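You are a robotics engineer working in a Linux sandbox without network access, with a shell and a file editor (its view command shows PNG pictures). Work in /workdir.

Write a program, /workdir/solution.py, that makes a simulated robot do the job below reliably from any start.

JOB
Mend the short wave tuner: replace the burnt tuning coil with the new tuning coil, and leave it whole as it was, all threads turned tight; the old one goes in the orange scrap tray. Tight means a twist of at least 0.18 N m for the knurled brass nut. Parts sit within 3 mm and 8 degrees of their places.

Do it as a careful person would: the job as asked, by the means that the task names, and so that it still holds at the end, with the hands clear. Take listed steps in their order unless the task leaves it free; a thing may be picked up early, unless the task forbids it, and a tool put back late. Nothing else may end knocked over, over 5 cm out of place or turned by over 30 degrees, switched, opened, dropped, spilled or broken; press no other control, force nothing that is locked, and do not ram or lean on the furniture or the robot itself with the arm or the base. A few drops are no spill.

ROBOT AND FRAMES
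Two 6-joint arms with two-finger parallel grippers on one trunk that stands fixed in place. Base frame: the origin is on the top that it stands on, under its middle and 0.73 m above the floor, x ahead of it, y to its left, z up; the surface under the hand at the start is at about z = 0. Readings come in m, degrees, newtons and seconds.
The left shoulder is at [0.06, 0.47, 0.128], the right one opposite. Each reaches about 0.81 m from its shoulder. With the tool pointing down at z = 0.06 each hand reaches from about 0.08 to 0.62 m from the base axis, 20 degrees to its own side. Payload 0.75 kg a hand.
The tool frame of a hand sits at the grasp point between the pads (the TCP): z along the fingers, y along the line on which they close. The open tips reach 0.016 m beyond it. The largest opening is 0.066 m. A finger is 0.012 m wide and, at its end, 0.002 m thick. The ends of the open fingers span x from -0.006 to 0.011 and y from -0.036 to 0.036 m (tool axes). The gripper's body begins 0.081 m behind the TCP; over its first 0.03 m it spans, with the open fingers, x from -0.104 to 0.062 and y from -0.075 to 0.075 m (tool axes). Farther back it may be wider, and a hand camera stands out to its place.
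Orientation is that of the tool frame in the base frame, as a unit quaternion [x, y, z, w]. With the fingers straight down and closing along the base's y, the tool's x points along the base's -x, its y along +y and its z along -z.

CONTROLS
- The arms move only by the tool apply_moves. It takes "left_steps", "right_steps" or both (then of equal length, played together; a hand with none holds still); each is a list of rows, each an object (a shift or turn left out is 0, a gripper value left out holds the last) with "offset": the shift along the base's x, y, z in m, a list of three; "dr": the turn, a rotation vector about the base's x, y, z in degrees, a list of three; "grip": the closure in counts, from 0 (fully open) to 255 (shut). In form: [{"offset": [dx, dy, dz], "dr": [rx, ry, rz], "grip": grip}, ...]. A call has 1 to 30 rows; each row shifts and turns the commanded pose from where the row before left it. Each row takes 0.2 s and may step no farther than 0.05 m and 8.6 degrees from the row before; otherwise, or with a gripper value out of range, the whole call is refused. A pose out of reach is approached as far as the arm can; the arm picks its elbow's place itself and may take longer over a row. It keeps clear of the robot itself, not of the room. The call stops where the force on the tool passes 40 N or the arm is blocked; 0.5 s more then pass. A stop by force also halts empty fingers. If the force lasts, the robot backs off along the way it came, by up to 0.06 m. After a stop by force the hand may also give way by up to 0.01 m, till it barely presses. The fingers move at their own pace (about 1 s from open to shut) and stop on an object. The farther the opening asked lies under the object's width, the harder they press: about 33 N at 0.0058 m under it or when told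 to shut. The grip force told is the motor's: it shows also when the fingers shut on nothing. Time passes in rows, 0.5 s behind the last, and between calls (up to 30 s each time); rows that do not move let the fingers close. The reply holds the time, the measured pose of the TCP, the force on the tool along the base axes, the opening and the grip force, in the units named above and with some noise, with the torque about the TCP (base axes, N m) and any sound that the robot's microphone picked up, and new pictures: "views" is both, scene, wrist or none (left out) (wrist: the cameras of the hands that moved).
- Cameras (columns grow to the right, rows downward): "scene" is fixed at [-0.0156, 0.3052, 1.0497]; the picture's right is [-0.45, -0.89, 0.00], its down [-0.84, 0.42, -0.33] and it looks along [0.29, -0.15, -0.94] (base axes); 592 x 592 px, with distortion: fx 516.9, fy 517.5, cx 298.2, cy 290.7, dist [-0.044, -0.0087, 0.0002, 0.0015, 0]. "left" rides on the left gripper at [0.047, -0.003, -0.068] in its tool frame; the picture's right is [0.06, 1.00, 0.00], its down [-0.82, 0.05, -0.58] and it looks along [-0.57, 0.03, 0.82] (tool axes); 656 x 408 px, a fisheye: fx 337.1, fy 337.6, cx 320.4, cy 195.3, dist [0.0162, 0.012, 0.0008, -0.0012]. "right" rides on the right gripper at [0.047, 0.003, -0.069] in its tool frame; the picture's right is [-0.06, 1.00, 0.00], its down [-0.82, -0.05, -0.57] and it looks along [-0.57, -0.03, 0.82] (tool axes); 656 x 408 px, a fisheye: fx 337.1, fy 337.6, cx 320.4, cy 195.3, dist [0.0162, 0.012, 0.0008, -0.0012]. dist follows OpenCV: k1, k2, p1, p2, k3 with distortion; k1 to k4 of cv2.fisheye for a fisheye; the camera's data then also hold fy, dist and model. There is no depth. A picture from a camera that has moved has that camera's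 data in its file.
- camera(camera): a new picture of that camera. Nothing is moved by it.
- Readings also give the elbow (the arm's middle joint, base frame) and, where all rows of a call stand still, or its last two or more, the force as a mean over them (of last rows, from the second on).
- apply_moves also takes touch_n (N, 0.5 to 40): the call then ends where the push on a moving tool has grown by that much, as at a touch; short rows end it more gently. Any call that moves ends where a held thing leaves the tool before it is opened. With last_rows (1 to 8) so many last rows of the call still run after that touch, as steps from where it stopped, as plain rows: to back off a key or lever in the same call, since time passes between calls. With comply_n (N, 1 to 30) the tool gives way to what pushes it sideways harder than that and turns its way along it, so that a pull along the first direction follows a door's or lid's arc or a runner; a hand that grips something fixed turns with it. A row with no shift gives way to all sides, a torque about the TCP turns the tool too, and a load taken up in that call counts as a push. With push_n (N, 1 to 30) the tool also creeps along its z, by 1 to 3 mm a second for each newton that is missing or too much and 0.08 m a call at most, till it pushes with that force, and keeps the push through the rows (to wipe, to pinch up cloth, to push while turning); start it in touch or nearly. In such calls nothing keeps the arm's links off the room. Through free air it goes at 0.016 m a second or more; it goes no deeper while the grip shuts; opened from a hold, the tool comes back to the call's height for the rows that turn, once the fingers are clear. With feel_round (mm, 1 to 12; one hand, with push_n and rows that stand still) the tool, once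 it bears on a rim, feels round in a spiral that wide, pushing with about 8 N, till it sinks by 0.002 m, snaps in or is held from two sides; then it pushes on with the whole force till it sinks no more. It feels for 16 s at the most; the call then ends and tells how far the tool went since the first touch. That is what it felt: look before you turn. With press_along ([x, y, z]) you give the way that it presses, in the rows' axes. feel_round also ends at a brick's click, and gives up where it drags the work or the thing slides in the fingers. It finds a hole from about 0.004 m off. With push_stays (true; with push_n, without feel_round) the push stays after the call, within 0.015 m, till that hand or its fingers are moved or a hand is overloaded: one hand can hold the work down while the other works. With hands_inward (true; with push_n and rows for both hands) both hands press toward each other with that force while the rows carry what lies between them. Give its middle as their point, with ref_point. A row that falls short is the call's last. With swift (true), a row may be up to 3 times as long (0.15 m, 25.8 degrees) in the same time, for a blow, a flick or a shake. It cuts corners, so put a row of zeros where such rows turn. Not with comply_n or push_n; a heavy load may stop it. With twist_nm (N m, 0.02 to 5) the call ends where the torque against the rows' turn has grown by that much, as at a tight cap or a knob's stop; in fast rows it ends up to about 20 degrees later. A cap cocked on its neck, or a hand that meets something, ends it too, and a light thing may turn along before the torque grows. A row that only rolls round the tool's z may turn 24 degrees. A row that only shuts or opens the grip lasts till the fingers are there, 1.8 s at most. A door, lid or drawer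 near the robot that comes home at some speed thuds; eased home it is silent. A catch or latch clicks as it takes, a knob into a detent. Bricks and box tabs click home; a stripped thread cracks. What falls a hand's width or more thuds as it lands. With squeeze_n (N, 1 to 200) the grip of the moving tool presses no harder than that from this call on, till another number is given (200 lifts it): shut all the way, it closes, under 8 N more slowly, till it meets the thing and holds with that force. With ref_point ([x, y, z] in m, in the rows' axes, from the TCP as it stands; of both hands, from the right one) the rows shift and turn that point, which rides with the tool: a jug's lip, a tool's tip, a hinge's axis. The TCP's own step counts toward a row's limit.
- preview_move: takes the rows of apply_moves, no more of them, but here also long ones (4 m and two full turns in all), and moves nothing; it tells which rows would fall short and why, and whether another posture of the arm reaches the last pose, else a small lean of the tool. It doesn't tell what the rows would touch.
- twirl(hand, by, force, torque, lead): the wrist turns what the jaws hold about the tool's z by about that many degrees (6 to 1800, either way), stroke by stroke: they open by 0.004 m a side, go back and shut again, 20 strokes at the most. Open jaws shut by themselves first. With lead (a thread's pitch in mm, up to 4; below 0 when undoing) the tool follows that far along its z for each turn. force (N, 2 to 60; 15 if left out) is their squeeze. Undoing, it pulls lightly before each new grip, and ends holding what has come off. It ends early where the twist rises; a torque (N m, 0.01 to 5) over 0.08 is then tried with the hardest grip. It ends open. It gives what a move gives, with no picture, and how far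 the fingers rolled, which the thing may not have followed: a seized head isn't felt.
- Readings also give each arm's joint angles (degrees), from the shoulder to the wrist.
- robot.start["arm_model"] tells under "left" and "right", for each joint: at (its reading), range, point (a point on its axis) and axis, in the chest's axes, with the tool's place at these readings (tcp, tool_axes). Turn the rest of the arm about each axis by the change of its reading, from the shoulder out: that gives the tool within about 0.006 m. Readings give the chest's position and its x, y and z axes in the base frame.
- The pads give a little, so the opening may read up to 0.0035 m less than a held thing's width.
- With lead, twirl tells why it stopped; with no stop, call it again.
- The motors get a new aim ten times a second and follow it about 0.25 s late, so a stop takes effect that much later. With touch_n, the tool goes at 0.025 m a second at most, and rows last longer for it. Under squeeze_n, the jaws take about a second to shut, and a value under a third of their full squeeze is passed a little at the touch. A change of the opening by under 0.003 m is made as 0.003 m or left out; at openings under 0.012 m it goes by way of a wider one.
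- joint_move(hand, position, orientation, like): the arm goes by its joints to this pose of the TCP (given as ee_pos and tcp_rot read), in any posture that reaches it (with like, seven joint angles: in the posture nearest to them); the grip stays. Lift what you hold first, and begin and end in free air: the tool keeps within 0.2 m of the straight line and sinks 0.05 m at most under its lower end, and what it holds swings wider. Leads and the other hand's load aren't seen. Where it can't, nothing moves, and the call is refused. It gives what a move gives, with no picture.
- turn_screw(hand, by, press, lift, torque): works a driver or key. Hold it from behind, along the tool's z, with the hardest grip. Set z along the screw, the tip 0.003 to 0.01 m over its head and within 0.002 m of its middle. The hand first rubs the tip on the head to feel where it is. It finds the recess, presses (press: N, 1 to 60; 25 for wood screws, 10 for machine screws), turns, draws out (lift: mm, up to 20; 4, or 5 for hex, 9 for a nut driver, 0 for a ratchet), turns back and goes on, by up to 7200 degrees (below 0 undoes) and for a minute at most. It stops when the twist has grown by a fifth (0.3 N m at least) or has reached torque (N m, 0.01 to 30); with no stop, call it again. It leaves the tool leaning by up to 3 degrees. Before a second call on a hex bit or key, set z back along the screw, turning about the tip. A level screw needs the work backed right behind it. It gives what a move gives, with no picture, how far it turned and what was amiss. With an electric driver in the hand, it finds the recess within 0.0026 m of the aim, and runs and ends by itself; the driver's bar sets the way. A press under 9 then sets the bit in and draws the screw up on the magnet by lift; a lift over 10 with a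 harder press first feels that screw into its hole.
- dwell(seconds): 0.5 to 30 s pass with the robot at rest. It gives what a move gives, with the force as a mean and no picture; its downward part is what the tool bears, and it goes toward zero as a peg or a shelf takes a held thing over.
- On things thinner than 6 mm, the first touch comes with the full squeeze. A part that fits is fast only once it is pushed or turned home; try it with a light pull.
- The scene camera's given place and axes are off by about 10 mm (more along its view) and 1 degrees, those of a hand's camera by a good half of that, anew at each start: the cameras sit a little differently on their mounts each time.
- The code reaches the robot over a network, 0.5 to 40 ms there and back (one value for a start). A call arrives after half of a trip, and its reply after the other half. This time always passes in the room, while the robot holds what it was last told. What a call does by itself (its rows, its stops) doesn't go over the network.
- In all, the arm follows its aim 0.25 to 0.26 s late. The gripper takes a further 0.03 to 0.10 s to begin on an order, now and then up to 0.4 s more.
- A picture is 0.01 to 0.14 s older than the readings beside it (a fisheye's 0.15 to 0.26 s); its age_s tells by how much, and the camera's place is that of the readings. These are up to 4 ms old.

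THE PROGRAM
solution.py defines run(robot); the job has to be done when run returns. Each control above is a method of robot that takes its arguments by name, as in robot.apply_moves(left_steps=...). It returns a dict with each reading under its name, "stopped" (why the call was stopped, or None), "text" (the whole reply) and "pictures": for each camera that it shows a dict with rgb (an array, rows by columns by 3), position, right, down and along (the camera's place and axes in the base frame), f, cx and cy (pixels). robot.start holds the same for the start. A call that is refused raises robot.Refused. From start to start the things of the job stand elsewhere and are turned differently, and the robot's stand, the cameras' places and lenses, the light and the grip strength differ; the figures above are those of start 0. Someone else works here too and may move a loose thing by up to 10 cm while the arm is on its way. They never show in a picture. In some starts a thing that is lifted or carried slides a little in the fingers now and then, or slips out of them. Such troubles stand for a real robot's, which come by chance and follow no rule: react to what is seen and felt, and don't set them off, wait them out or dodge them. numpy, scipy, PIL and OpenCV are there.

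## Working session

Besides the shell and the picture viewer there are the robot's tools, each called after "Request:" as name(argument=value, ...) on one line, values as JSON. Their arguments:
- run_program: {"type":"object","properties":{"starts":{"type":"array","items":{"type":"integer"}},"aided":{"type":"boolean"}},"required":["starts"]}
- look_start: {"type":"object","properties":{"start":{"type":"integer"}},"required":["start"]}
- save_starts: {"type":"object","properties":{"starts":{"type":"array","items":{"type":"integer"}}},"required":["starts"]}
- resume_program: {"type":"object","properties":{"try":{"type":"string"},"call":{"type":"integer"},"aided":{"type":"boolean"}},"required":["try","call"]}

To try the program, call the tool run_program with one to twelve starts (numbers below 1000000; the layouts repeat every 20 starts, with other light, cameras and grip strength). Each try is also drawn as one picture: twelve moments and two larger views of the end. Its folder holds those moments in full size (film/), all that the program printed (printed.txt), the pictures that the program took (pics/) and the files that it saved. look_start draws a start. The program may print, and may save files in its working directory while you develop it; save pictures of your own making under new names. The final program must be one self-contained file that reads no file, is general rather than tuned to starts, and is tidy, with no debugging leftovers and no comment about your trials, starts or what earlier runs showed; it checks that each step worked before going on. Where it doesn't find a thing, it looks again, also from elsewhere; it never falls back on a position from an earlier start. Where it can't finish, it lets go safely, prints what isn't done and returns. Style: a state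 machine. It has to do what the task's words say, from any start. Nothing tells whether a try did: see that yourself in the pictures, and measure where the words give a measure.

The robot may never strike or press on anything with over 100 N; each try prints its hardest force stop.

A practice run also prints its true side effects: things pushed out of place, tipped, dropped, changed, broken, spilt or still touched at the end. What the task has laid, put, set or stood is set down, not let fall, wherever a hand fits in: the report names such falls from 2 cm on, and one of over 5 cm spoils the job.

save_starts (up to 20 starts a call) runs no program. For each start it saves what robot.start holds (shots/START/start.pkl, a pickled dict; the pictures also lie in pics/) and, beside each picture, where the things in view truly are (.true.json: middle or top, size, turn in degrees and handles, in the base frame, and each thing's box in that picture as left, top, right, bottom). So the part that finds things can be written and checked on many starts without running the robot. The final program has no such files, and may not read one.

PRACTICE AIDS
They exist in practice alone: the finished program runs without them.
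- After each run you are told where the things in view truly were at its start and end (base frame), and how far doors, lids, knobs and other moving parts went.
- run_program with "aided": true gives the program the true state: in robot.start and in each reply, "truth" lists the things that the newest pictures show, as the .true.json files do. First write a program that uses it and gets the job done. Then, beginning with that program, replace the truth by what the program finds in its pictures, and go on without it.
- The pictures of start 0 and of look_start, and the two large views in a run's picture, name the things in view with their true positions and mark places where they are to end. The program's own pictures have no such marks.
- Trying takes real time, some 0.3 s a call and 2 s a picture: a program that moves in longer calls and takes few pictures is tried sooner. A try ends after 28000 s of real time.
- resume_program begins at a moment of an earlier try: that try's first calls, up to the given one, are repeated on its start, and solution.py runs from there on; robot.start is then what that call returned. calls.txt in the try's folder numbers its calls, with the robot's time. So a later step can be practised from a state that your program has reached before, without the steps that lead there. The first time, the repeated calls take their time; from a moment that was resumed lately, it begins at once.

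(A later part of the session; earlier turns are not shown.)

```bash
cd /workdir; L(){ awk -v a=$2 -v b=$3 '$1>=a && $1<=b' runs/$1/log.txt | grep -v "^ *[0-9]* view" | cut -c1-150; }; L 018_start0 438 449; echo; L 018_start2 572 590; echo; L 018_start5 455 624 | grep -v "exert \[0. 0. 0.\]" | grep -vE "roll -2|check|  tuner True 1 1"
```

```text
 438 STATE put_on_can
 441   tuner True 1 104/0.79 rod moved in view [ 0.3 -0.6  0.2] err [-5.  -2.1  0. ] tilt 0/0
 441   see can 79/0.61 [340.   57.1 128.5] rod err [-6.2 -2.   0.5] tilt 0/0
 441 STATE lay_on_nut
 445   see nut 30/0.56 [ 556.3 -390.    24.8]  err [ 317.8 -456.5    8. ] tilt 93/0
 445 plan nut None
 445 plan nut None
 445 PRINT Trouble in putting the nut on the rod: no hand can take the nut where it is
 445 STATE recover
 445 STATE lay_on_nut
 449   see nut 40/0.77 [ 566.4 -389.    27.3]  err [ 327.  -455.5   10.4] tilt 91/0
 449 plan nut None
 449 plan nut None
 449 PRINT Trouble in putting the nut on the rod: no hand can take the nut where it is
 449 STATE recover

 575   see nut 56/0.78 [238.3 -45.   22. ]  err [-0.7 -1.7 -1.5] tilt 2/0
 577   settle True 1
 578 gripped r w 25.1 F [0.5 0.3 4.3] tw -0.02 load [-105.9   -1.7   20.9]
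 580   feel 6.0 False 2 r w 25.1 F [ 0.   2.6 -2.5] tw -0.01 load [-106.2   -3.5   21.1]
 580 PRINT Trouble in putting the nut on the rod: the nut does not come free
 580 STATE recover
 582   feel 6.0 True 2 r w 25.1 F [ 2.6  4.2 -1.6] tw -0.03 load [-105.9   -1.7   26.9]
 585   check r w 25.1 F [ 0.5 -0.7 -3.1] tw 0.06 load [-105.    -1.8   67. ]
 585   hold True 3 51/0.91 change [ 0.8  0.  -3.   0.5  1.7 -0. ] err [-0.9 -2.8  0.5] tilt 1/0
 585 PRINT Trouble in getting the hands free and finding what is lost: the right hand cannot put the nut down as it holds it
 585 STATE recover
 587   feel 6.0 True 2 r w 25.1 F [ 0.4  0.  -2.5] tw 0.01 load [-105.4   -1.7   75.7]
 590   check r w 25.1 F [ 0.2  0.2 -2.4] tw 0.03 load [-105.2   -0.9  117. ]
 590   hold True 3 54/0.96 change [-0.1  0.   0.2  0.1  0.4 -0. ] err [-0.4 -3.3  1.3] tilt 2/1
 590 PRINT Trouble in getting the hands free and finding what is lost: the right hand cannot put the nut down as it holds it
 590 STATE recover

 457 STATE lay_on_nut
 461   see nut 57/0.78 [340.3 -93.2 147.9] rod err [-3.7 -1.2  1.4] tilt 0/0
 461 STATE tighten_nut
 461 plan nut ('right', 0, array([52.2, 22.6, 73.1,  2.8, 83.6,  3.8]))
 465   see nut 62/0.86 [340.2 -93.2 148. ] rod err [-3.8 -1.1  1.5] tilt 0/0
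 467   settle True 1
 468 gripped r w 25.1 F [1.7 0.  3.9] tw 0.03 load [  0.6  -0.3 146.9]
 471   roll -148.9 r w 40.2 F [-2.3 -2.8 -0.9] tw -0.06 tool [ -0.2  -1.3 155.5]
 473   tuner True 1 79/0.71 rod moved in view [ 0.  -0.1  0.2] err [-4.1 -1.   0. ] tilt 0/0
 473   see nut 66/0.90 [340.3 -93.  147.6] rod err [-3.7 -0.9  1.1] tilt 1/0
 477   settle False 4
 478 gripped r w 23.7 F [ 0.5 -0.1 -0.4] tw 0.03 load [ -2.1  -0.5 148.7]
 479   exert [-0. -0. -1.] r w 23.7 F [-1.5 -2.1  0.3] tw -0.01 load [ -2.   -0.8 148.7]
 481   roll 288.9 r w 23.7 F [-1.8 -4.2  0.8] tw 0.09 load [  0.1  -2.7 147.9]
 486   tuner True 1 84/0.74 rod moved in view [ 0.2 -0.3  0.2] err [-3.9 -1.3  0. ] tilt 0/0
 486   see nut 65/0.90 [340.4 -93.2 146.6] rod err [-3.5 -1.3  1.1] tilt 1/0
 489   settle True 3
 490 gripped r w 25.3 F [ 0.5 -0.9  0.6] tw 0.03 load [  0.3   0.1 146.4]
 491   exert [-0. -0. -1.] r w 25.3 F [-1.2 -1.   1.1] tw 0.01 load [  0.3   0.1 146.4]
 493   roll 289.5 r w 25.3 F [0.7 1.  1.4] tw 0.07 load [  0.1   0.4 145.3]
 498   tuner True 1 76/0.68 rod moved in view [-0.1  0.1  0.1] err [-4.  -1.2  0. ] tilt 0/0
 498   see nut 67/0.92 [340.4 -93.2 145.9] rod err [-3.6 -1.2  0.4] tilt 0/0
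 498   settle True 0
 499 gripped r w 24.2 F [-1.3 -1.6 -0.1] tw -0.05 load [ -0.1  -0.  145.3]
 500   exert [-0. -0. -1.] r w 23.8 F [-1.  -1.5 -0.5] tw -0.04 load [  0.3   0.  145.3]
 502   roll 289.6 r w 23.7 F [0.7 2.2 1.3] tw 0.06 load [  0.    0.1 143.8]
 507   tuner True 1 82/0.74 rod moved in view [-0.1 -0.2  0.1] err [-4.1 -1.4  0. ] tilt 0/0
 507   see nut 62/0.86 [340.2 -93.4 144.9] rod err [-3.8 -1.3  0.4] tilt 0/0
 511   settle True 4
 512 gripped r w 25.3 F [0.1 1.3 0.4] tw -0.00 load [  0.4   0.3 144.7]
 513   exert [-0. -0. -1.] r w 25.3 F [-0.8 -2.3  3.8] tw -0.01 load [  0.4   0.3 144.7]
 515   roll 289.9 r w 25.3 F [-1.1 -0.7  2.3] tw 0.05 load [  0.5   0.3 143.9]
 520   tuner True 1 79/0.72 rod moved in view [-0.2  0.1  0.1] err [-4.2 -1.3  0. ] tilt 0/0
 520   see nut 68/0.93 [340.1 -93.2 144.3] rod err [-3.9 -1.1  0.8] tilt 1/0
 521   settle True 1
 522 gripped r w 24.2 F [-3.  -3.5 -0.3] tw 0.05 load [  1.    0.2 144.9]
 523   exert [-0. -0. -1.] r w 23.8 F [-1.2 -0.8  3.4] tw 0.01 load [  1.5   0.4 144.9]
 525   roll 289.0 r w 23.7 F [0.5 0.8 3.8] tw 0.09 load [  0.6   0.9 143.7]
 530   tuner True 1 80/0.75 rod moved in view [0.5 0.3 0.1] err [-3.7 -1.   0. ] tilt 0/0
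 530   see nut 61/0.84 [340.6 -93.  143.2] rod err [-3.3 -1.1  0.7] tilt 1/0
 530   settle True 0
 531 gripped r w 25.3 F [-1.2 -2.9  0.1] tw -0.04 load [ -0.   -0.2 142.6]
 532   exert [-0. -0. -1.] r w 25.3 F [-1.6 -0.6  1.4] tw 0.01 load [ -0.1  -0.3 142.5]
 534   roll 289.6 r w 25.1 F [0.  0.2 2.1] tw 0.04 load [ -0.   -0.4 141.5]
 539   tuner True 1 98/0.76 rod moved in view [-0.1 -0.2  0. ] err [-3.8 -1.2  0. ] tilt 0/0
 539   see nut 67/0.93 [340.5 -93.1 142.2] rod err [-3.5 -1.1  0.7] tilt 0/0
 543   settle True 4
 544 gripped r w 24.5 F [-0.6 -0.9  0.3] tw -0.02 load [  0.6   0.3 141.5]
 545   exert [-0. -0. -1.] r w 24.3 F [-0.4 -1.8  3.1] tw 0.03 load [  0.8   0.3 141.5]
 547   roll 289.3 r w 23.7 F [ 1.1 -0.5  1.3] tw 0.08 load [  0.1   1.  139.8]
 552   tuner True 1 97/0.76 rod moved in view [-0.1  0.   0.1] err [-3.9 -1.2  0. ] tilt 0/0
 552   see nut 68/0.94 [340.5 -93.1 141.4] rod err [-3.5 -1.1 -0.1] tilt 1/0
 553   settle True 1
 554 gripped r w 25.3 F [-4.  -3.4 -0.5] tw -0.04 load [  0.8   0.3 141.9]
 555   exert [-0. -0. -1.] r w 25.3 F [-0.8  0.   2.2] tw -0.06 load [  0.8   0.3 141.8]
 556 !! ['stopped in row 25 (right hand): the torque grew by the amount asked; the commanded pose is now the measured one']
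 556   roll 290.7 r w 25.1 F [0.6 0.4 1. ] tw -0.18 load [  0.2  -0.  141.7]
 557   exert [-0. -0. -3.] r w 25.1 F [ 0.3 -0.3  3. ] tw -0.03 load [  0.2   0.  141.6]
 558   roll 0.7 r w 25.1 F [0.7 0.2 2.8] tw 0.16 load [  0.2  -0.  141.6]
 559   roll 0.7 r w 25.1 F [0.7 0.3 3.5] tw 0.17 load [  0.2   0.1 141.6]
 560   roll 0.7 r w 25.0 F [ 0.9 -0.3  3.8] tw 0.15 load [  0.2   0.1 141.6]
 561   roll 0.7 r w 25.0 F [0.7 0.6 3.8] tw 0.12 load [  0.3   0.3 141.6]
 562   roll 0.7 r w 25.0 F [-0.7  0.   0.3] tw 0.10 load [  0.3   0.3 141.6]
 563   roll 0.7 r w 24.6 F [-1.4 -2.   0.2] tw -0.01 load [  0.2   0.1 141.5]
 564   roll 0.7 r w 24.6 F [-0.5 -0.1  3.8] tw -0.05 load [  0.1   0.1 141.5]
 565   roll 0.7 r w 24.3 F [-0.1 -0.5  4.9] tw 0.03 load [  0.1  -0.1 141.5]
 566   roll 0.7 r w 24.3 F [ 0.2 -0.6  3.8] tw 0.05 load [  0.1  -0.1 141.5]
 567   roll 0.7 r w 24.3 F [ 0.1 -0.5  3.5] tw 0.02 load [ -0.   -0.3 141.6]
 568   roll 0.7 r w 24.2 F [-0.7 -1.9  1.4] tw 0.09 load [ -0.1  -0.4 141.6]
 569   roll 0.7 r w 24.2 F [-0.7 -2.7  1.4] tw 0.10 load [ -0.1  -0.4 141.5]
 570   roll 0.7 r w 24.0 F [-0.9 -2.5  2.4] tw 0.08 load [ -0.1  -0.4 141.4]
 571   roll 0.7 r w 23.8 F [-1.4 -2.5  1.1] tw 0.04 load [ -0.1  -0.5 141.5]
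 572   roll 0.7 r w 23.8 F [-0.4 -2.3  1.2] tw 0.05 load [ -0.1  -0.3 141.5]
 573   roll 0.7 r w 23.8 F [-0.5 -2.   1.3] tw 0.08 load [ -0.1  -0.2 141.5]
 574   roll 0.7 r w 23.7 F [0.8 1.9 3.1] tw 0.11 load [  0.   -0.1 141.5]
 575   roll 0.7 r w 23.7 F [0.8 0.4 0.7] tw 0.14 load [  0.1   0.  141.4]
 576   roll 0.7 r w 23.7 F [0.5 0.  4.3] tw 0.20 load [  0.1   0.1 141.4]
 577   roll 0.7 r w 23.7 F [-0.4 -2.4  0.2] tw 0.16 load [  0.1   0.  141.5]
 578   roll 0.7 r w 23.7 F [ 0.6 -1.1  0.4] tw 0.22 load [  0.1   0.  141.5]
 579   roll 0.7 r w 23.7 F [-1.8 -1.5  0.3] tw 0.20 load [  0.2   0.1 141.5]
 582   roll -132.7 r w 40.6 F [-3.2 -3.6 -2.1] tw -0.02 tool [ -2.3   3.3 159.2]
 584   see nut 62/0.86 [340.5 -93.1 141.2] rod err [-3.5 -1.1  0.7] tilt 1/0
 584 PRINT Trouble in screwing the nut tight: the nut is not where it was
 584 STATE recover
 586 STATE tighten_nut
 586 plan nut ('right', 0, array([52.2, 22.6, 74.2,  2.7, 82.4,  4. ]))
 591   see nut 64/0.86 [339.4 -93.5 141.4] rod err [-4.6 -1.5  0.9] tilt 1/0
 596   settle True 4
 597 gripped r w 25.3 F [-0.5  1.5  2.9] tw -0.00 load [  1.1  -0.2 141.2]
 600   roll -148.9 r w 40.2 F [-2.3 -2.5 -0.6] tw -0.08 tool [ -2.    0.9 153. ]
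 602   see nut 65/0.90 [340.4 -93.3 141.4] rod err [-3.6 -1.2  0.9] tilt 1/0
 606   settle False 4
 607 gripped r w 23.7 F [ 0.4 -2.4  2. ] tw 0.09 load [ -2.1  -0.4 146.2]
 608   exert [-0. -0. -1.] r w 23.7 F [-1.1 -2.3  0.5] tw 0.04 load [ -2.   -0.6 146.2]
 609 !! ['stopped in row 3 (right hand): the torque grew by the amount asked; the commanded pose is now the measured one']
 609   roll 290.2 r w 23.7 F [ 0.1 -0.2 -1.3] tw -0.30 load [ -1.7  -0.1 146.4]
 610   exert [-0. -0. -3.] r w 23.5 F [ 0.5  2.1 10.4] tw -0.10 load [ -1.7  -0.3 146.2]
 611   roll 0.7 r w 23.5 F [1.  1.2 9.5] tw 0.00 load [ -1.7  -0.2 146.2]
 612   roll 0.7 r w 23.5 F [0.6 1.1 9.9] tw 0.25 load [ -1.7  -0.2 146. ]
 613   roll 0.7 r w 23.5 F [ 1.6  1.4 10. ] tw 0.29 load [ -1.6  -0.2 146. ]
 614   roll 0.7 r w 23.5 F [0.6 1.8 8.7] tw 0.35 load [ -1.6  -0.2 146. ]
 615   roll 0.7 r w 23.5 F [1.8 2.2 8.7] tw 0.36 load [ -1.6  -0.  146. ]
 616   roll 0.7 r w 23.5 F [3.  1.9 9.4] tw 0.41 load [ -1.6  -0.1 146. ]
 616 PRINT The nut took 0.30 N m after 6.0 turns.
 623   see nut 61/0.84 [338.2 -93.7 141.6] rod err [-5.8 -1.7  1.1] tilt 1/0
 624 PRINT The tuner is mended.
```

```bash
cd /workdir; ls; ls dev; wc -l dev/p*.py; cat dev/p1_geometry.py dev/p2_arm.py
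```

```text
dev
pics
runs
shots
solution.py
start0
base0.py
base1.py
build.sh
debug.py
ed.py
fit_finger.py
fit_tuner.py
kin.py
lib.py
mont.py
old_p4.txt
p1_geometry.py
p2_arm.py
p3_vision.py
p4_things.py
p5_survey.py
p6_room.py
p7_bench.py
p8_hands.py
p9_job.py
plot.py
t_a.py
t_cap.py
t_coil.py
t_dims.py
t_dims2.py
t_dims3.py
t_hold.py
t_log.py
t_plan.py
t_replay.py
t_sag.py
t_search.py
t_stiff.py
t_survey.py
vis0.py
x1.py
x2.py
x3.py
x4.py
x5.py
x6.py
x_common.py
  118 dev/p1_geometry.py
  304 dev/p2_arm.py
  278 dev/p3_vision.py
  238 dev/p4_things.py
   92 dev/p5_survey.py
   92 dev/p6_room.py
  197 dev/p7_bench.py
  279 dev/p8_hands.py
  343 dev/p9_job.py
   13 dev/plot.py
 1954 total
"""Mend the short wave tuner: change its burnt tuning coil for the new one.

The hand cameras measure everything against the tuner itself, which also tells
how far each arm truly is from its readings.  A state machine then takes off
the nut, the can and the burnt coil, and puts on the new coil, the can and the
nut.  Lengths are in metres, angles in radians unless a name says otherwise.
"""
from collections import namedtuple
from itertools import product

import cv2
import numpy as np
from scipy.linalg import block_diag
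from scipy.ndimage import gaussian_filter1d
from scipy.spatial.distance import cdist
from scipy.spatial.transform import Rotation

MM = 0.001
DEG = np.pi / 180
X, Y, Z = np.eye(3)


class Trouble(Exception):
    """A step did not work out."""


# ---------------------------------------------------------------- geometry

def turn(vector):
    return cv2.Rodrigues(np.asarray(vector, float))[0]


def turn_of(matrix):
    return Rotation.from_matrix(matrix).as_rotvec()


def norm(v):
    return np.linalg.norm(v, axis=-1)


def unit(v):
    return v / np.maximum(norm(v), 1e-12)[..., None]


def cross(a, b):
    return a[..., [1, 2, 0]] * b[..., [2, 0, 1]] - a[..., [2, 0, 1]] * b[..., [1, 2, 0]]


def heading(v):
    return np.arctan2(v[1], v[0])


def level(angle):
    return np.array([np.cos(angle), np.sin(angle), 0.0])


def wrap(angle, period=2 * np.pi):
    return (angle + period / 2) % period - period / 2


def swing(a, b):
    """The shortest turn that takes direction a to direction b."""
    axis = cross(a, b)
    return turn(unit(axis) * np.arctan2(norm(axis), a @ b))


class Pose:
    """A place and a turn; pose @ other chains poses or carries points."""

    def __init__(self, p=(0, 0, 0), R=np.eye(3)):
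        self.p, self.R = np.array(p, float), R

    def __matmul__(self, other):
        if isinstance(other, Pose):
            return Pose(self.p + self.R @ other.p, self.R @ other.R)
        return np.asarray(other) @ self.R.T + self.p

    def __add__(self, shift):
        return Pose(self.p + shift, self.R)

    def __sub__(self, shift):
        return Pose(self.p - shift, self.R)

    def change_from(self, other):
        return np.r_[self.p - other.p, turn_of(self.R @ other.R.T)]

    def moved(self, change):
        return Pose(self.p + change[:3], turn(change[3:]) @ self.R)

    def inv(self):
        return Pose(-self.R.T @ self.p, self.R.T)

    @property
    def axis(self):
        return self.R[:, 2]


def upright(p, yaw=0.0):
    return Pose(p, turn(Z * yaw))


def pointing(p, yaw, lean=0.0):
    """A tool pose, fingers down, whose camera looks to `yaw`; `lean` lifts the tips that way."""
    return Pose(p, turn(Z * yaw) @ turn(-Y * lean) @ np.diag([-1.0, 1.0, -1.0]))


def lever(arm):
    """How a small shift and turn about one point read at another point, `arm` away."""
    matrix = np.eye(6)
    matrix[:3, 3:] = cross(np.eye(3), arm).T
    return matrix


def spread(shift, angle):
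    """Covariance of a pose from its standard deviations."""
    return np.diag(np.r_[np.broadcast_to(shift, 3), np.broadcast_to(angle, 3)] ** 2)


# ---------------------------------------------------------------- the arms

JOINTS = [0, 1, 3, 4, 5, 6]
SHOULDER, WRIST, ALL_JOINTS = 1, [3, 4, 5], [0, 1, 2, 3, 4, 5]
OPENING, LIGHT_FORCE = 0.066, 4.0
STIFFNESS = np.array([43.0, 265.0, 227.0, 10.0, 37.0, 10.4])
FRICTION_BAND = np.array([0.27, 0.6, 0.45, 0.15, 0.18, 0.35]) * DEG
# Joint zeros, shift of the arm's foot, give of shoulder and elbow, camera shift and turn.
ERROR_SIZES = np.r_[np.array([1.2, 1.0, 1.2, 3.0, 2.0, 3.0]) * DEG, [4 * MM] * 3, [0.005] * 2,
                    4 * MM, 4 * MM, 7 * MM, [0.4 * DEG] * 3]


class Arm:
    """Kinematics of one arm, with the errors of its readings as far as they are known.

    `q` holds the joint readings and `aim` the commanded joints.  They differ by
    the arm's droop and by a slack that friction keeps within `band` of `bias`.
    """

    def __init__(self, name, start):
        model, chest = start["arm_model"][name], np.array(start["chest position"])
        self.name = name
        self.zero = np.array(model["at"])[JOINTS] * DEG
        self.limits = np.array(model["range"])[JOINTS] * DEG
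        self.points = np.array(model["point"])[JOINTS] + chest
        self.axes = unit(np.array(model["axis"])[JOINTS])
        self.tcp = Pose(model["tcp"] + chest, Rotation.from_matrix(np.transpose(model["tool_axes"])).as_matrix())
        self.shoulder = self.points[1]
        self.side = np.sign(self.shoulder[1])
        self.clockwise = np.sign(self.axes[5] @ self.tcp.axis)
        self.errors = np.zeros(len(ERROR_SIZES))
        self.bias, self.band = np.zeros(6), FRICTION_BAND.copy()
        self.held = None
        self.read(start)
        self.given_mount = self.chain(self.q)[0].inv() @ camera_pose(start["pictures"][name])
        self.aim = self.q + self.droop(self.q)
        aimed, _, axes = self.chain(self.aim)
        off_plumb = pointing(aimed.p, 0.0).change_from(aimed)[3:]
        if norm(off_plumb) < 2 * DEG:
            self.aim += self.band * (np.linalg.pinv(axes.T * self.band) @ off_plumb)

    @property
    def rolled(self):
        return self.clockwise * self.q[5]

    def spans(self, part):
        return abs(self.width - 2 * part.radius + 1 * MM) < 4 * MM

    def read(self, reply):
        key = self.name + "_"
        pose = Pose(reply[key + "ee_pos"], Rotation.from_quat(reply[key + "tcp_rot"]).as_matrix())
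        coarse = np.array(reply[key + "joint angles"])[JOINTS] * DEG
        at, joints, axes = self.chain(coarse)
        weights = np.r_[[1 / (0.1 * MM)] * 3, [1 / (0.05 * DEG)] * 3]
        rows = self.jacobian(at.p, joints, axes) * weights[:, None]
        self.q = coarse + np.linalg.solve(rows.T @ rows + np.eye(6) / (0.04 * DEG) ** 2,
                                          rows.T @ (weights * pose.change_from(at)))
        self.width = reply[key + "gripper_width"]
        self.force = np.array(reply[key + "wrist_force"])
        self.twist = -np.array(reply[key + "ft_torque"]) @ pose.axis

    def chain(self, q):
        """The tool's pose as read at joint angles q, with each joint's place and axis."""
        R, t, joints, axes = np.eye(3), np.zeros(3), [], []
        for point, axis, angle in zip(self.points, self.axes, q - self.zero):
            joints.append(R @ point + t)
            axes.append(R @ axis)
            R = R @ turn(axis * angle)
            t = joints[-1] - R @ point
        return Pose(t, R) @ self.tcp, np.array(joints), np.array(axes)

    @staticmethod
    def jacobian(point, joints, axes):
        return np.vstack([cross(axes, point - joints).T, axes.T])

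    def true_chain(self, q):
        angles = q + self.errors[:6]
        angles[1:3] += self.errors[9:11] * (q - self.zero)[1:3]
        pose, joints, axes = self.chain(angles)
        return pose + self.errors[6:9], joints + self.errors[6:9], axes

    @property
    def tool(self):
        return self.true_chain(self.q)[0]

    @property
    def mount(self):
        return self.given_mount.moved(self.errors[11:])

    @property
    def slack(self):
        return self.aim - self.q - self.droop(self.q) - self.bias

    def droop(self, q):
        """How far the command has to lead the joints to carry the arm's own weight."""
        tool, joints, axes = self.chain(q)
        torques = np.zeros(6)
        for count, point, weight in ((2, joints[2], 8.2), (3, joints[4], 6.5), (6, tool @ (-0.1 * Z), 1.2)):
            torques[:count] += weight * cross(axes, point - joints)[:count, 2]
        return torques / STIFFNESS

    def strain(self, force, point=np.zeros(3)):
        """How far the command has to lead the joints for the tool's `point` to exert `force`."""
        tool, joints, axes = self.chain(self.q)
        return self.jacobian(tool @ point, joints, axes)[:3].T @ force / STIFFNESS

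    def learn(self, before):
        """Takes the friction's bias and band from where a free move has ended."""
        moved, slack = self.q - before, self.slack
        way = np.where(np.abs(moved) > 0.08 * DEG, np.sign(moved), np.sign(slack) * (np.abs(slack) > self.band))
        surprise = np.clip(slack - way * self.band, -0.6 * DEG, 0.6 * DEG) * np.abs(way)
        self.bias = self.bias + 0.4 * surprise
        self.band = np.clip(self.band + 0.15 * way * surprise, 0.3 * FRICTION_BAND, 2.5 * FRICTION_BAND)

    def sensitivity(self, q, point):
        """How each error moves a pose at `point` that rides with the camera."""
        tool, joints, axes = self.true_chain(q)
        by_joint = self.jacobian(point, joints, axes)
        by_mount = lever(point - tool @ self.mount.p) @ np.kron(np.eye(2), tool.R)
        return np.hstack([by_joint, np.eye(6)[:, :3], (by_joint * (q - self.zero))[:, 1:3], by_mount])

    def solve(self, pose, seed, chain=None):
        """Joint readings near `seed` that truly put the tool at `pose`, or None."""
        q = seed.copy()
        for _ in range(15):
            at, joints, axes = (chain or self.true_chain)(q)
            miss = pose.change_from(at)
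            if np.abs(miss).max() < 2e-5:
                return q
            rows = self.jacobian(at.p, joints, axes)
            step = np.linalg.solve(rows.T @ rows + 1e-5 * np.eye(6), rows.T @ miss)
            q += step * min(1, 0.5 / np.abs(step).max())
        return None

    def posture(self, pose):
        """Joint readings for `pose` with the elbow up and a positive wrist bend, or None."""
        wrist = pose @ (self.tcp.inv() @ self.points[4])
        if norm(wrist - self.shoulder) > norm(np.diff(self.points[[1, 2, 4]], axis=0)).sum() - 2 * MM:
            return None
        swung = wrap(heading(wrist - self.shoulder) - heading(self.points[4] - self.shoulder))
        q = np.array([self.zero[0] + swung * self.axes[0, 2], 0, 90 * DEG, 0, 90 * DEG, 0])
        for _ in range(5):
            _, joints, axes = self.true_chain(q)
            step = np.linalg.lstsq(self.jacobian(joints[4], joints, axes)[:3, :3], wrist - joints[4], rcond=None)[0]
            q[:3] += step * min(1, 0.6 / max(np.abs(step).max(), 1e-9))
        at, _, axes = self.true_chain(q)
        q[3] = np.arctan2(cross(at.axis, pose.axis) @ axes[3], at.axis @ pose.axis)
        q[4] = np.arccos(np.clip(axes[3] @ pose.axis, -1, 1))
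        at, _, axes = self.true_chain(q)
        q[5] = turn_of(swing(pose.axis, at.axis) @ pose.R @ at.R.T) @ axes[5]
        q = self.solve(pose, q)
        if q is not None:
            q[[3, 5]] = wrap(q[[3, 5]])
        return q

    def postures(self, poses):
        """Postures for a row of nearby poses, up to the first that is out of reach."""
        found = [self.posture(poses[0])]
        for pose in poses[1:]:
            if self.ease(found[-1]) > 0:
                found.append(self.solve(pose, found[-1]))
        return found

    def ease(self, q):
        """How far posture q is from joint limits, a stretched elbow and a straight wrist."""
        if q is None:
            return -np.inf
        return min((q - self.limits[:, 0]).min(), (self.limits[:, 1] - q).min(),
                   (q[2] - 12 * DEG) / 2, q[4] - 10 * DEG, 130 * DEG - abs(q[3]))

    def line(self, goal, q):
        """Postures along the straight line from posture q to the true pose `goal`, or None."""
        here = self.true_chain(q)[0]
        change = goal.change_from(here)
        count = int(max(norm(change[:3]) / 0.012, norm(change[3:]) / (5 * DEG))) + 1
        path = []
        for k in range(1, count + 1):
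            q = self.solve(here.moved(change * k / count), q)
            if q is None or (q < self.limits[:, 0]).any() or (q > self.limits[:, 1]).any():
                return None
            path.append(q)
        return path


class Robot:
    """The robot's calls, with moves in true places and the joints' friction allowed for."""

    def __init__(self, link):
        self.link = link
        self.left, self.right = Arm("left", link.start), Arm("right", link.start)
        self.arms = (self.left, self.right)
        self.at_rest, self.heard = True, ""

    def other(self, arm):
        return self.right if arm is self.left else self.left

    def call(self, name, **arguments):
        reply = getattr(self.link, name)(**arguments)
        if "left_ee_pos" in reply:
            for arm in self.arms:
                arm.read(reply)
        self.at_rest, self.heard = name in ("dwell", "camera"), str(reply.get("heard"))
        return reply

    def picture(self, arm):
        if not self.at_rest:
            self.call("dwell", seconds=0.6)
        return self.call("camera", camera=arm.name)["pictures"][arm.name]

    def grip(self, arm, width, squeeze=200):
        counts = int(round(255 * (1 - np.clip(width / OPENING, 0, 1))))
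        self.call("apply_moves", **{arm.name + "_steps": [{"grip": counts}]}, squeeze_n=squeeze)

    def command(self, arm, aims, **stops):
        """Plays one row for each commanded posture; tells whether all of them ran."""
        poses = [arm.chain(q)[0] for q in [arm.aim] + list(aims)]
        rows = [b.change_from(a) for a, b in zip(poses, poses[1:])]
        steps = [{"offset": row[:3].tolist(), "dr": (row[3:] / DEG).tolist()} for row in rows]
        for first in range(0, len(steps), 30):
            reply = self.call("apply_moves", **{arm.name + "_steps": steps[first:first + 30]}, **stops)
            if reply["stopped"] or "out of reach" in reply["text"]:
                arm.aim = arm.q if reply["stopped"] else arm.q + arm.droop(arm.q) + arm.bias
                return False
        arm.aim = aims[-1]
        return True

    def shift_aim(self, arm, change, rows, **stops):
        return self.command(arm, np.linspace(arm.aim, arm.aim + change, rows + 1)[1:], **stops)

    def follow(self, arm, path, pace=0.03, free=True):
        """Goes through the postures of `path`, at about `pace` metres a row."""
        before, slack, aims = arm.q, arm.slack, [arm.aim]
        for last, q in zip([arm.q] + list(path), path):
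            still = np.abs(q - last) < 0.02 * DEG
            slack = np.where(still, np.clip(slack, -arm.band, arm.band), np.sign(q - last) * arm.band)
            aims.append(q + arm.droop(q) + arm.bias + slack)
        aims = np.array(aims)
        poses = [arm.chain(q)[0] for q in aims]
        changes = np.array([b.change_from(a) for a, b in zip(poses, poses[1:])])
        costs = np.max([norm(changes[:, :3]) / pace, norm(changes[:, 3:]) / min(7 * DEG, 5 * pace),
                        np.abs(np.diff(aims, axis=0)).max(1) / (7 * DEG)], axis=0)
        marks = np.r_[0, np.cumsum(costs + 1e-9)]
        speeds = np.r_[0.5, np.ones(int(np.ceil(marks[-1]))), 0.4]
        stops = np.cumsum(speeds) / speeds.sum() * marks[-1]
        done = self.command(arm, np.transpose([np.interp(stops, marks, column) for column in aims.T]))
        if done and free:
            arm.learn(before)
        return done

    def go(self, arm, goal, pace=0.02, free=True):
        path = arm.line(goal, arm.q)
        if path is None or not self.follow(arm, path, pace, free):
            raise Trouble(f"the {arm.name} hand did not get where it had to go")

    def settle(self, arm, goal, across=0.7 * MM, height=1 * MM, angle=1 * DEG, point=np.zeros(3), tries=10):
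        """Corrects the pose at the tool's `point`, by the light wrist joints where they suffice."""
        tolerance = np.array([across, across, height, angle, angle, angle])
        for attempt in range(tries + 1):
            tool, joints, axes = arm.true_chain(arm.q)
            miss = np.r_[goal @ point - tool @ point, goal.change_from(tool)[3:]] / tolerance
            if max(norm(miss[:2]), np.abs(miss[2:]).max()) < 1:
                return True
            if attempt == tries:
                return False
            rows = arm.jacobian(tool @ point, joints, axes) / tolerance[:, None]
            for chosen in (WRIST, [0] + WRIST, [0, 2] + WRIST, ALL_JOINTS):
                step = np.zeros(6)
                step[chosen] = np.linalg.lstsq(rows[:, chosen], miss, rcond=None)[0]
                if np.abs(miss - rows @ step).max() < 0.75:
                    break
            self.follow(arm, [arm.q + step])

    def exert(self, arm, force, point=np.zeros(3), rows=4):
        """Leans the command so that the tool, where it is, exerts about `force`."""
        strain = arm.strain(force, point)
        friction = arm.band * np.clip(strain / (0.3 * arm.band), -1, 1)
        return self.shift_aim(arm, strain + friction - arm.slack, rows)

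    def feel(self, arm, rise, point=np.zeros(3)):
        """Lightly raises or lowers the tool's `point`; tells whether nothing held it back.

        Only the shoulder moves, so that no sticking joint can send the point astray.
        """
        goal, moved = (arm.tool @ point)[2] + rise, np.inf
        for _ in range(10):
            tool, joints, axes = arm.true_chain(arm.q)
            left = np.sign(rise) * (goal - (tool @ point)[2])
            rate = np.sign(rise) * arm.jacobian(tool @ point, joints, axes)[2, SHOULDER]
            lead = np.sign(rate) * arm.slack[SHOULDER] - arm.band[SHOULDER]
            if left < 0.7 * MM:
                return True
            if lead > LIGHT_FORCE * abs(rate) / STIFFNESS[SHOULDER] and moved < 1 * MM:
                break
            step = min(left + 0.5 * MM, 2.5 * MM) / rate + np.sign(rate) * max(0, -lead)
            if not self.shift_aim(arm, np.eye(6)[SHOULDER] * step, 3):
                break
            moved = norm(arm.tool @ point - tool @ point)
        return False

    def roll(self, arm, angle, step=20 * DEG, **stops):
        """Turns the tool clockwise about its own axis, by the last joint alone."""
        return self.shift_aim(arm, np.eye(6)[5] * arm.clockwise * angle, int(abs(angle) / step) + 1, **stops)
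```

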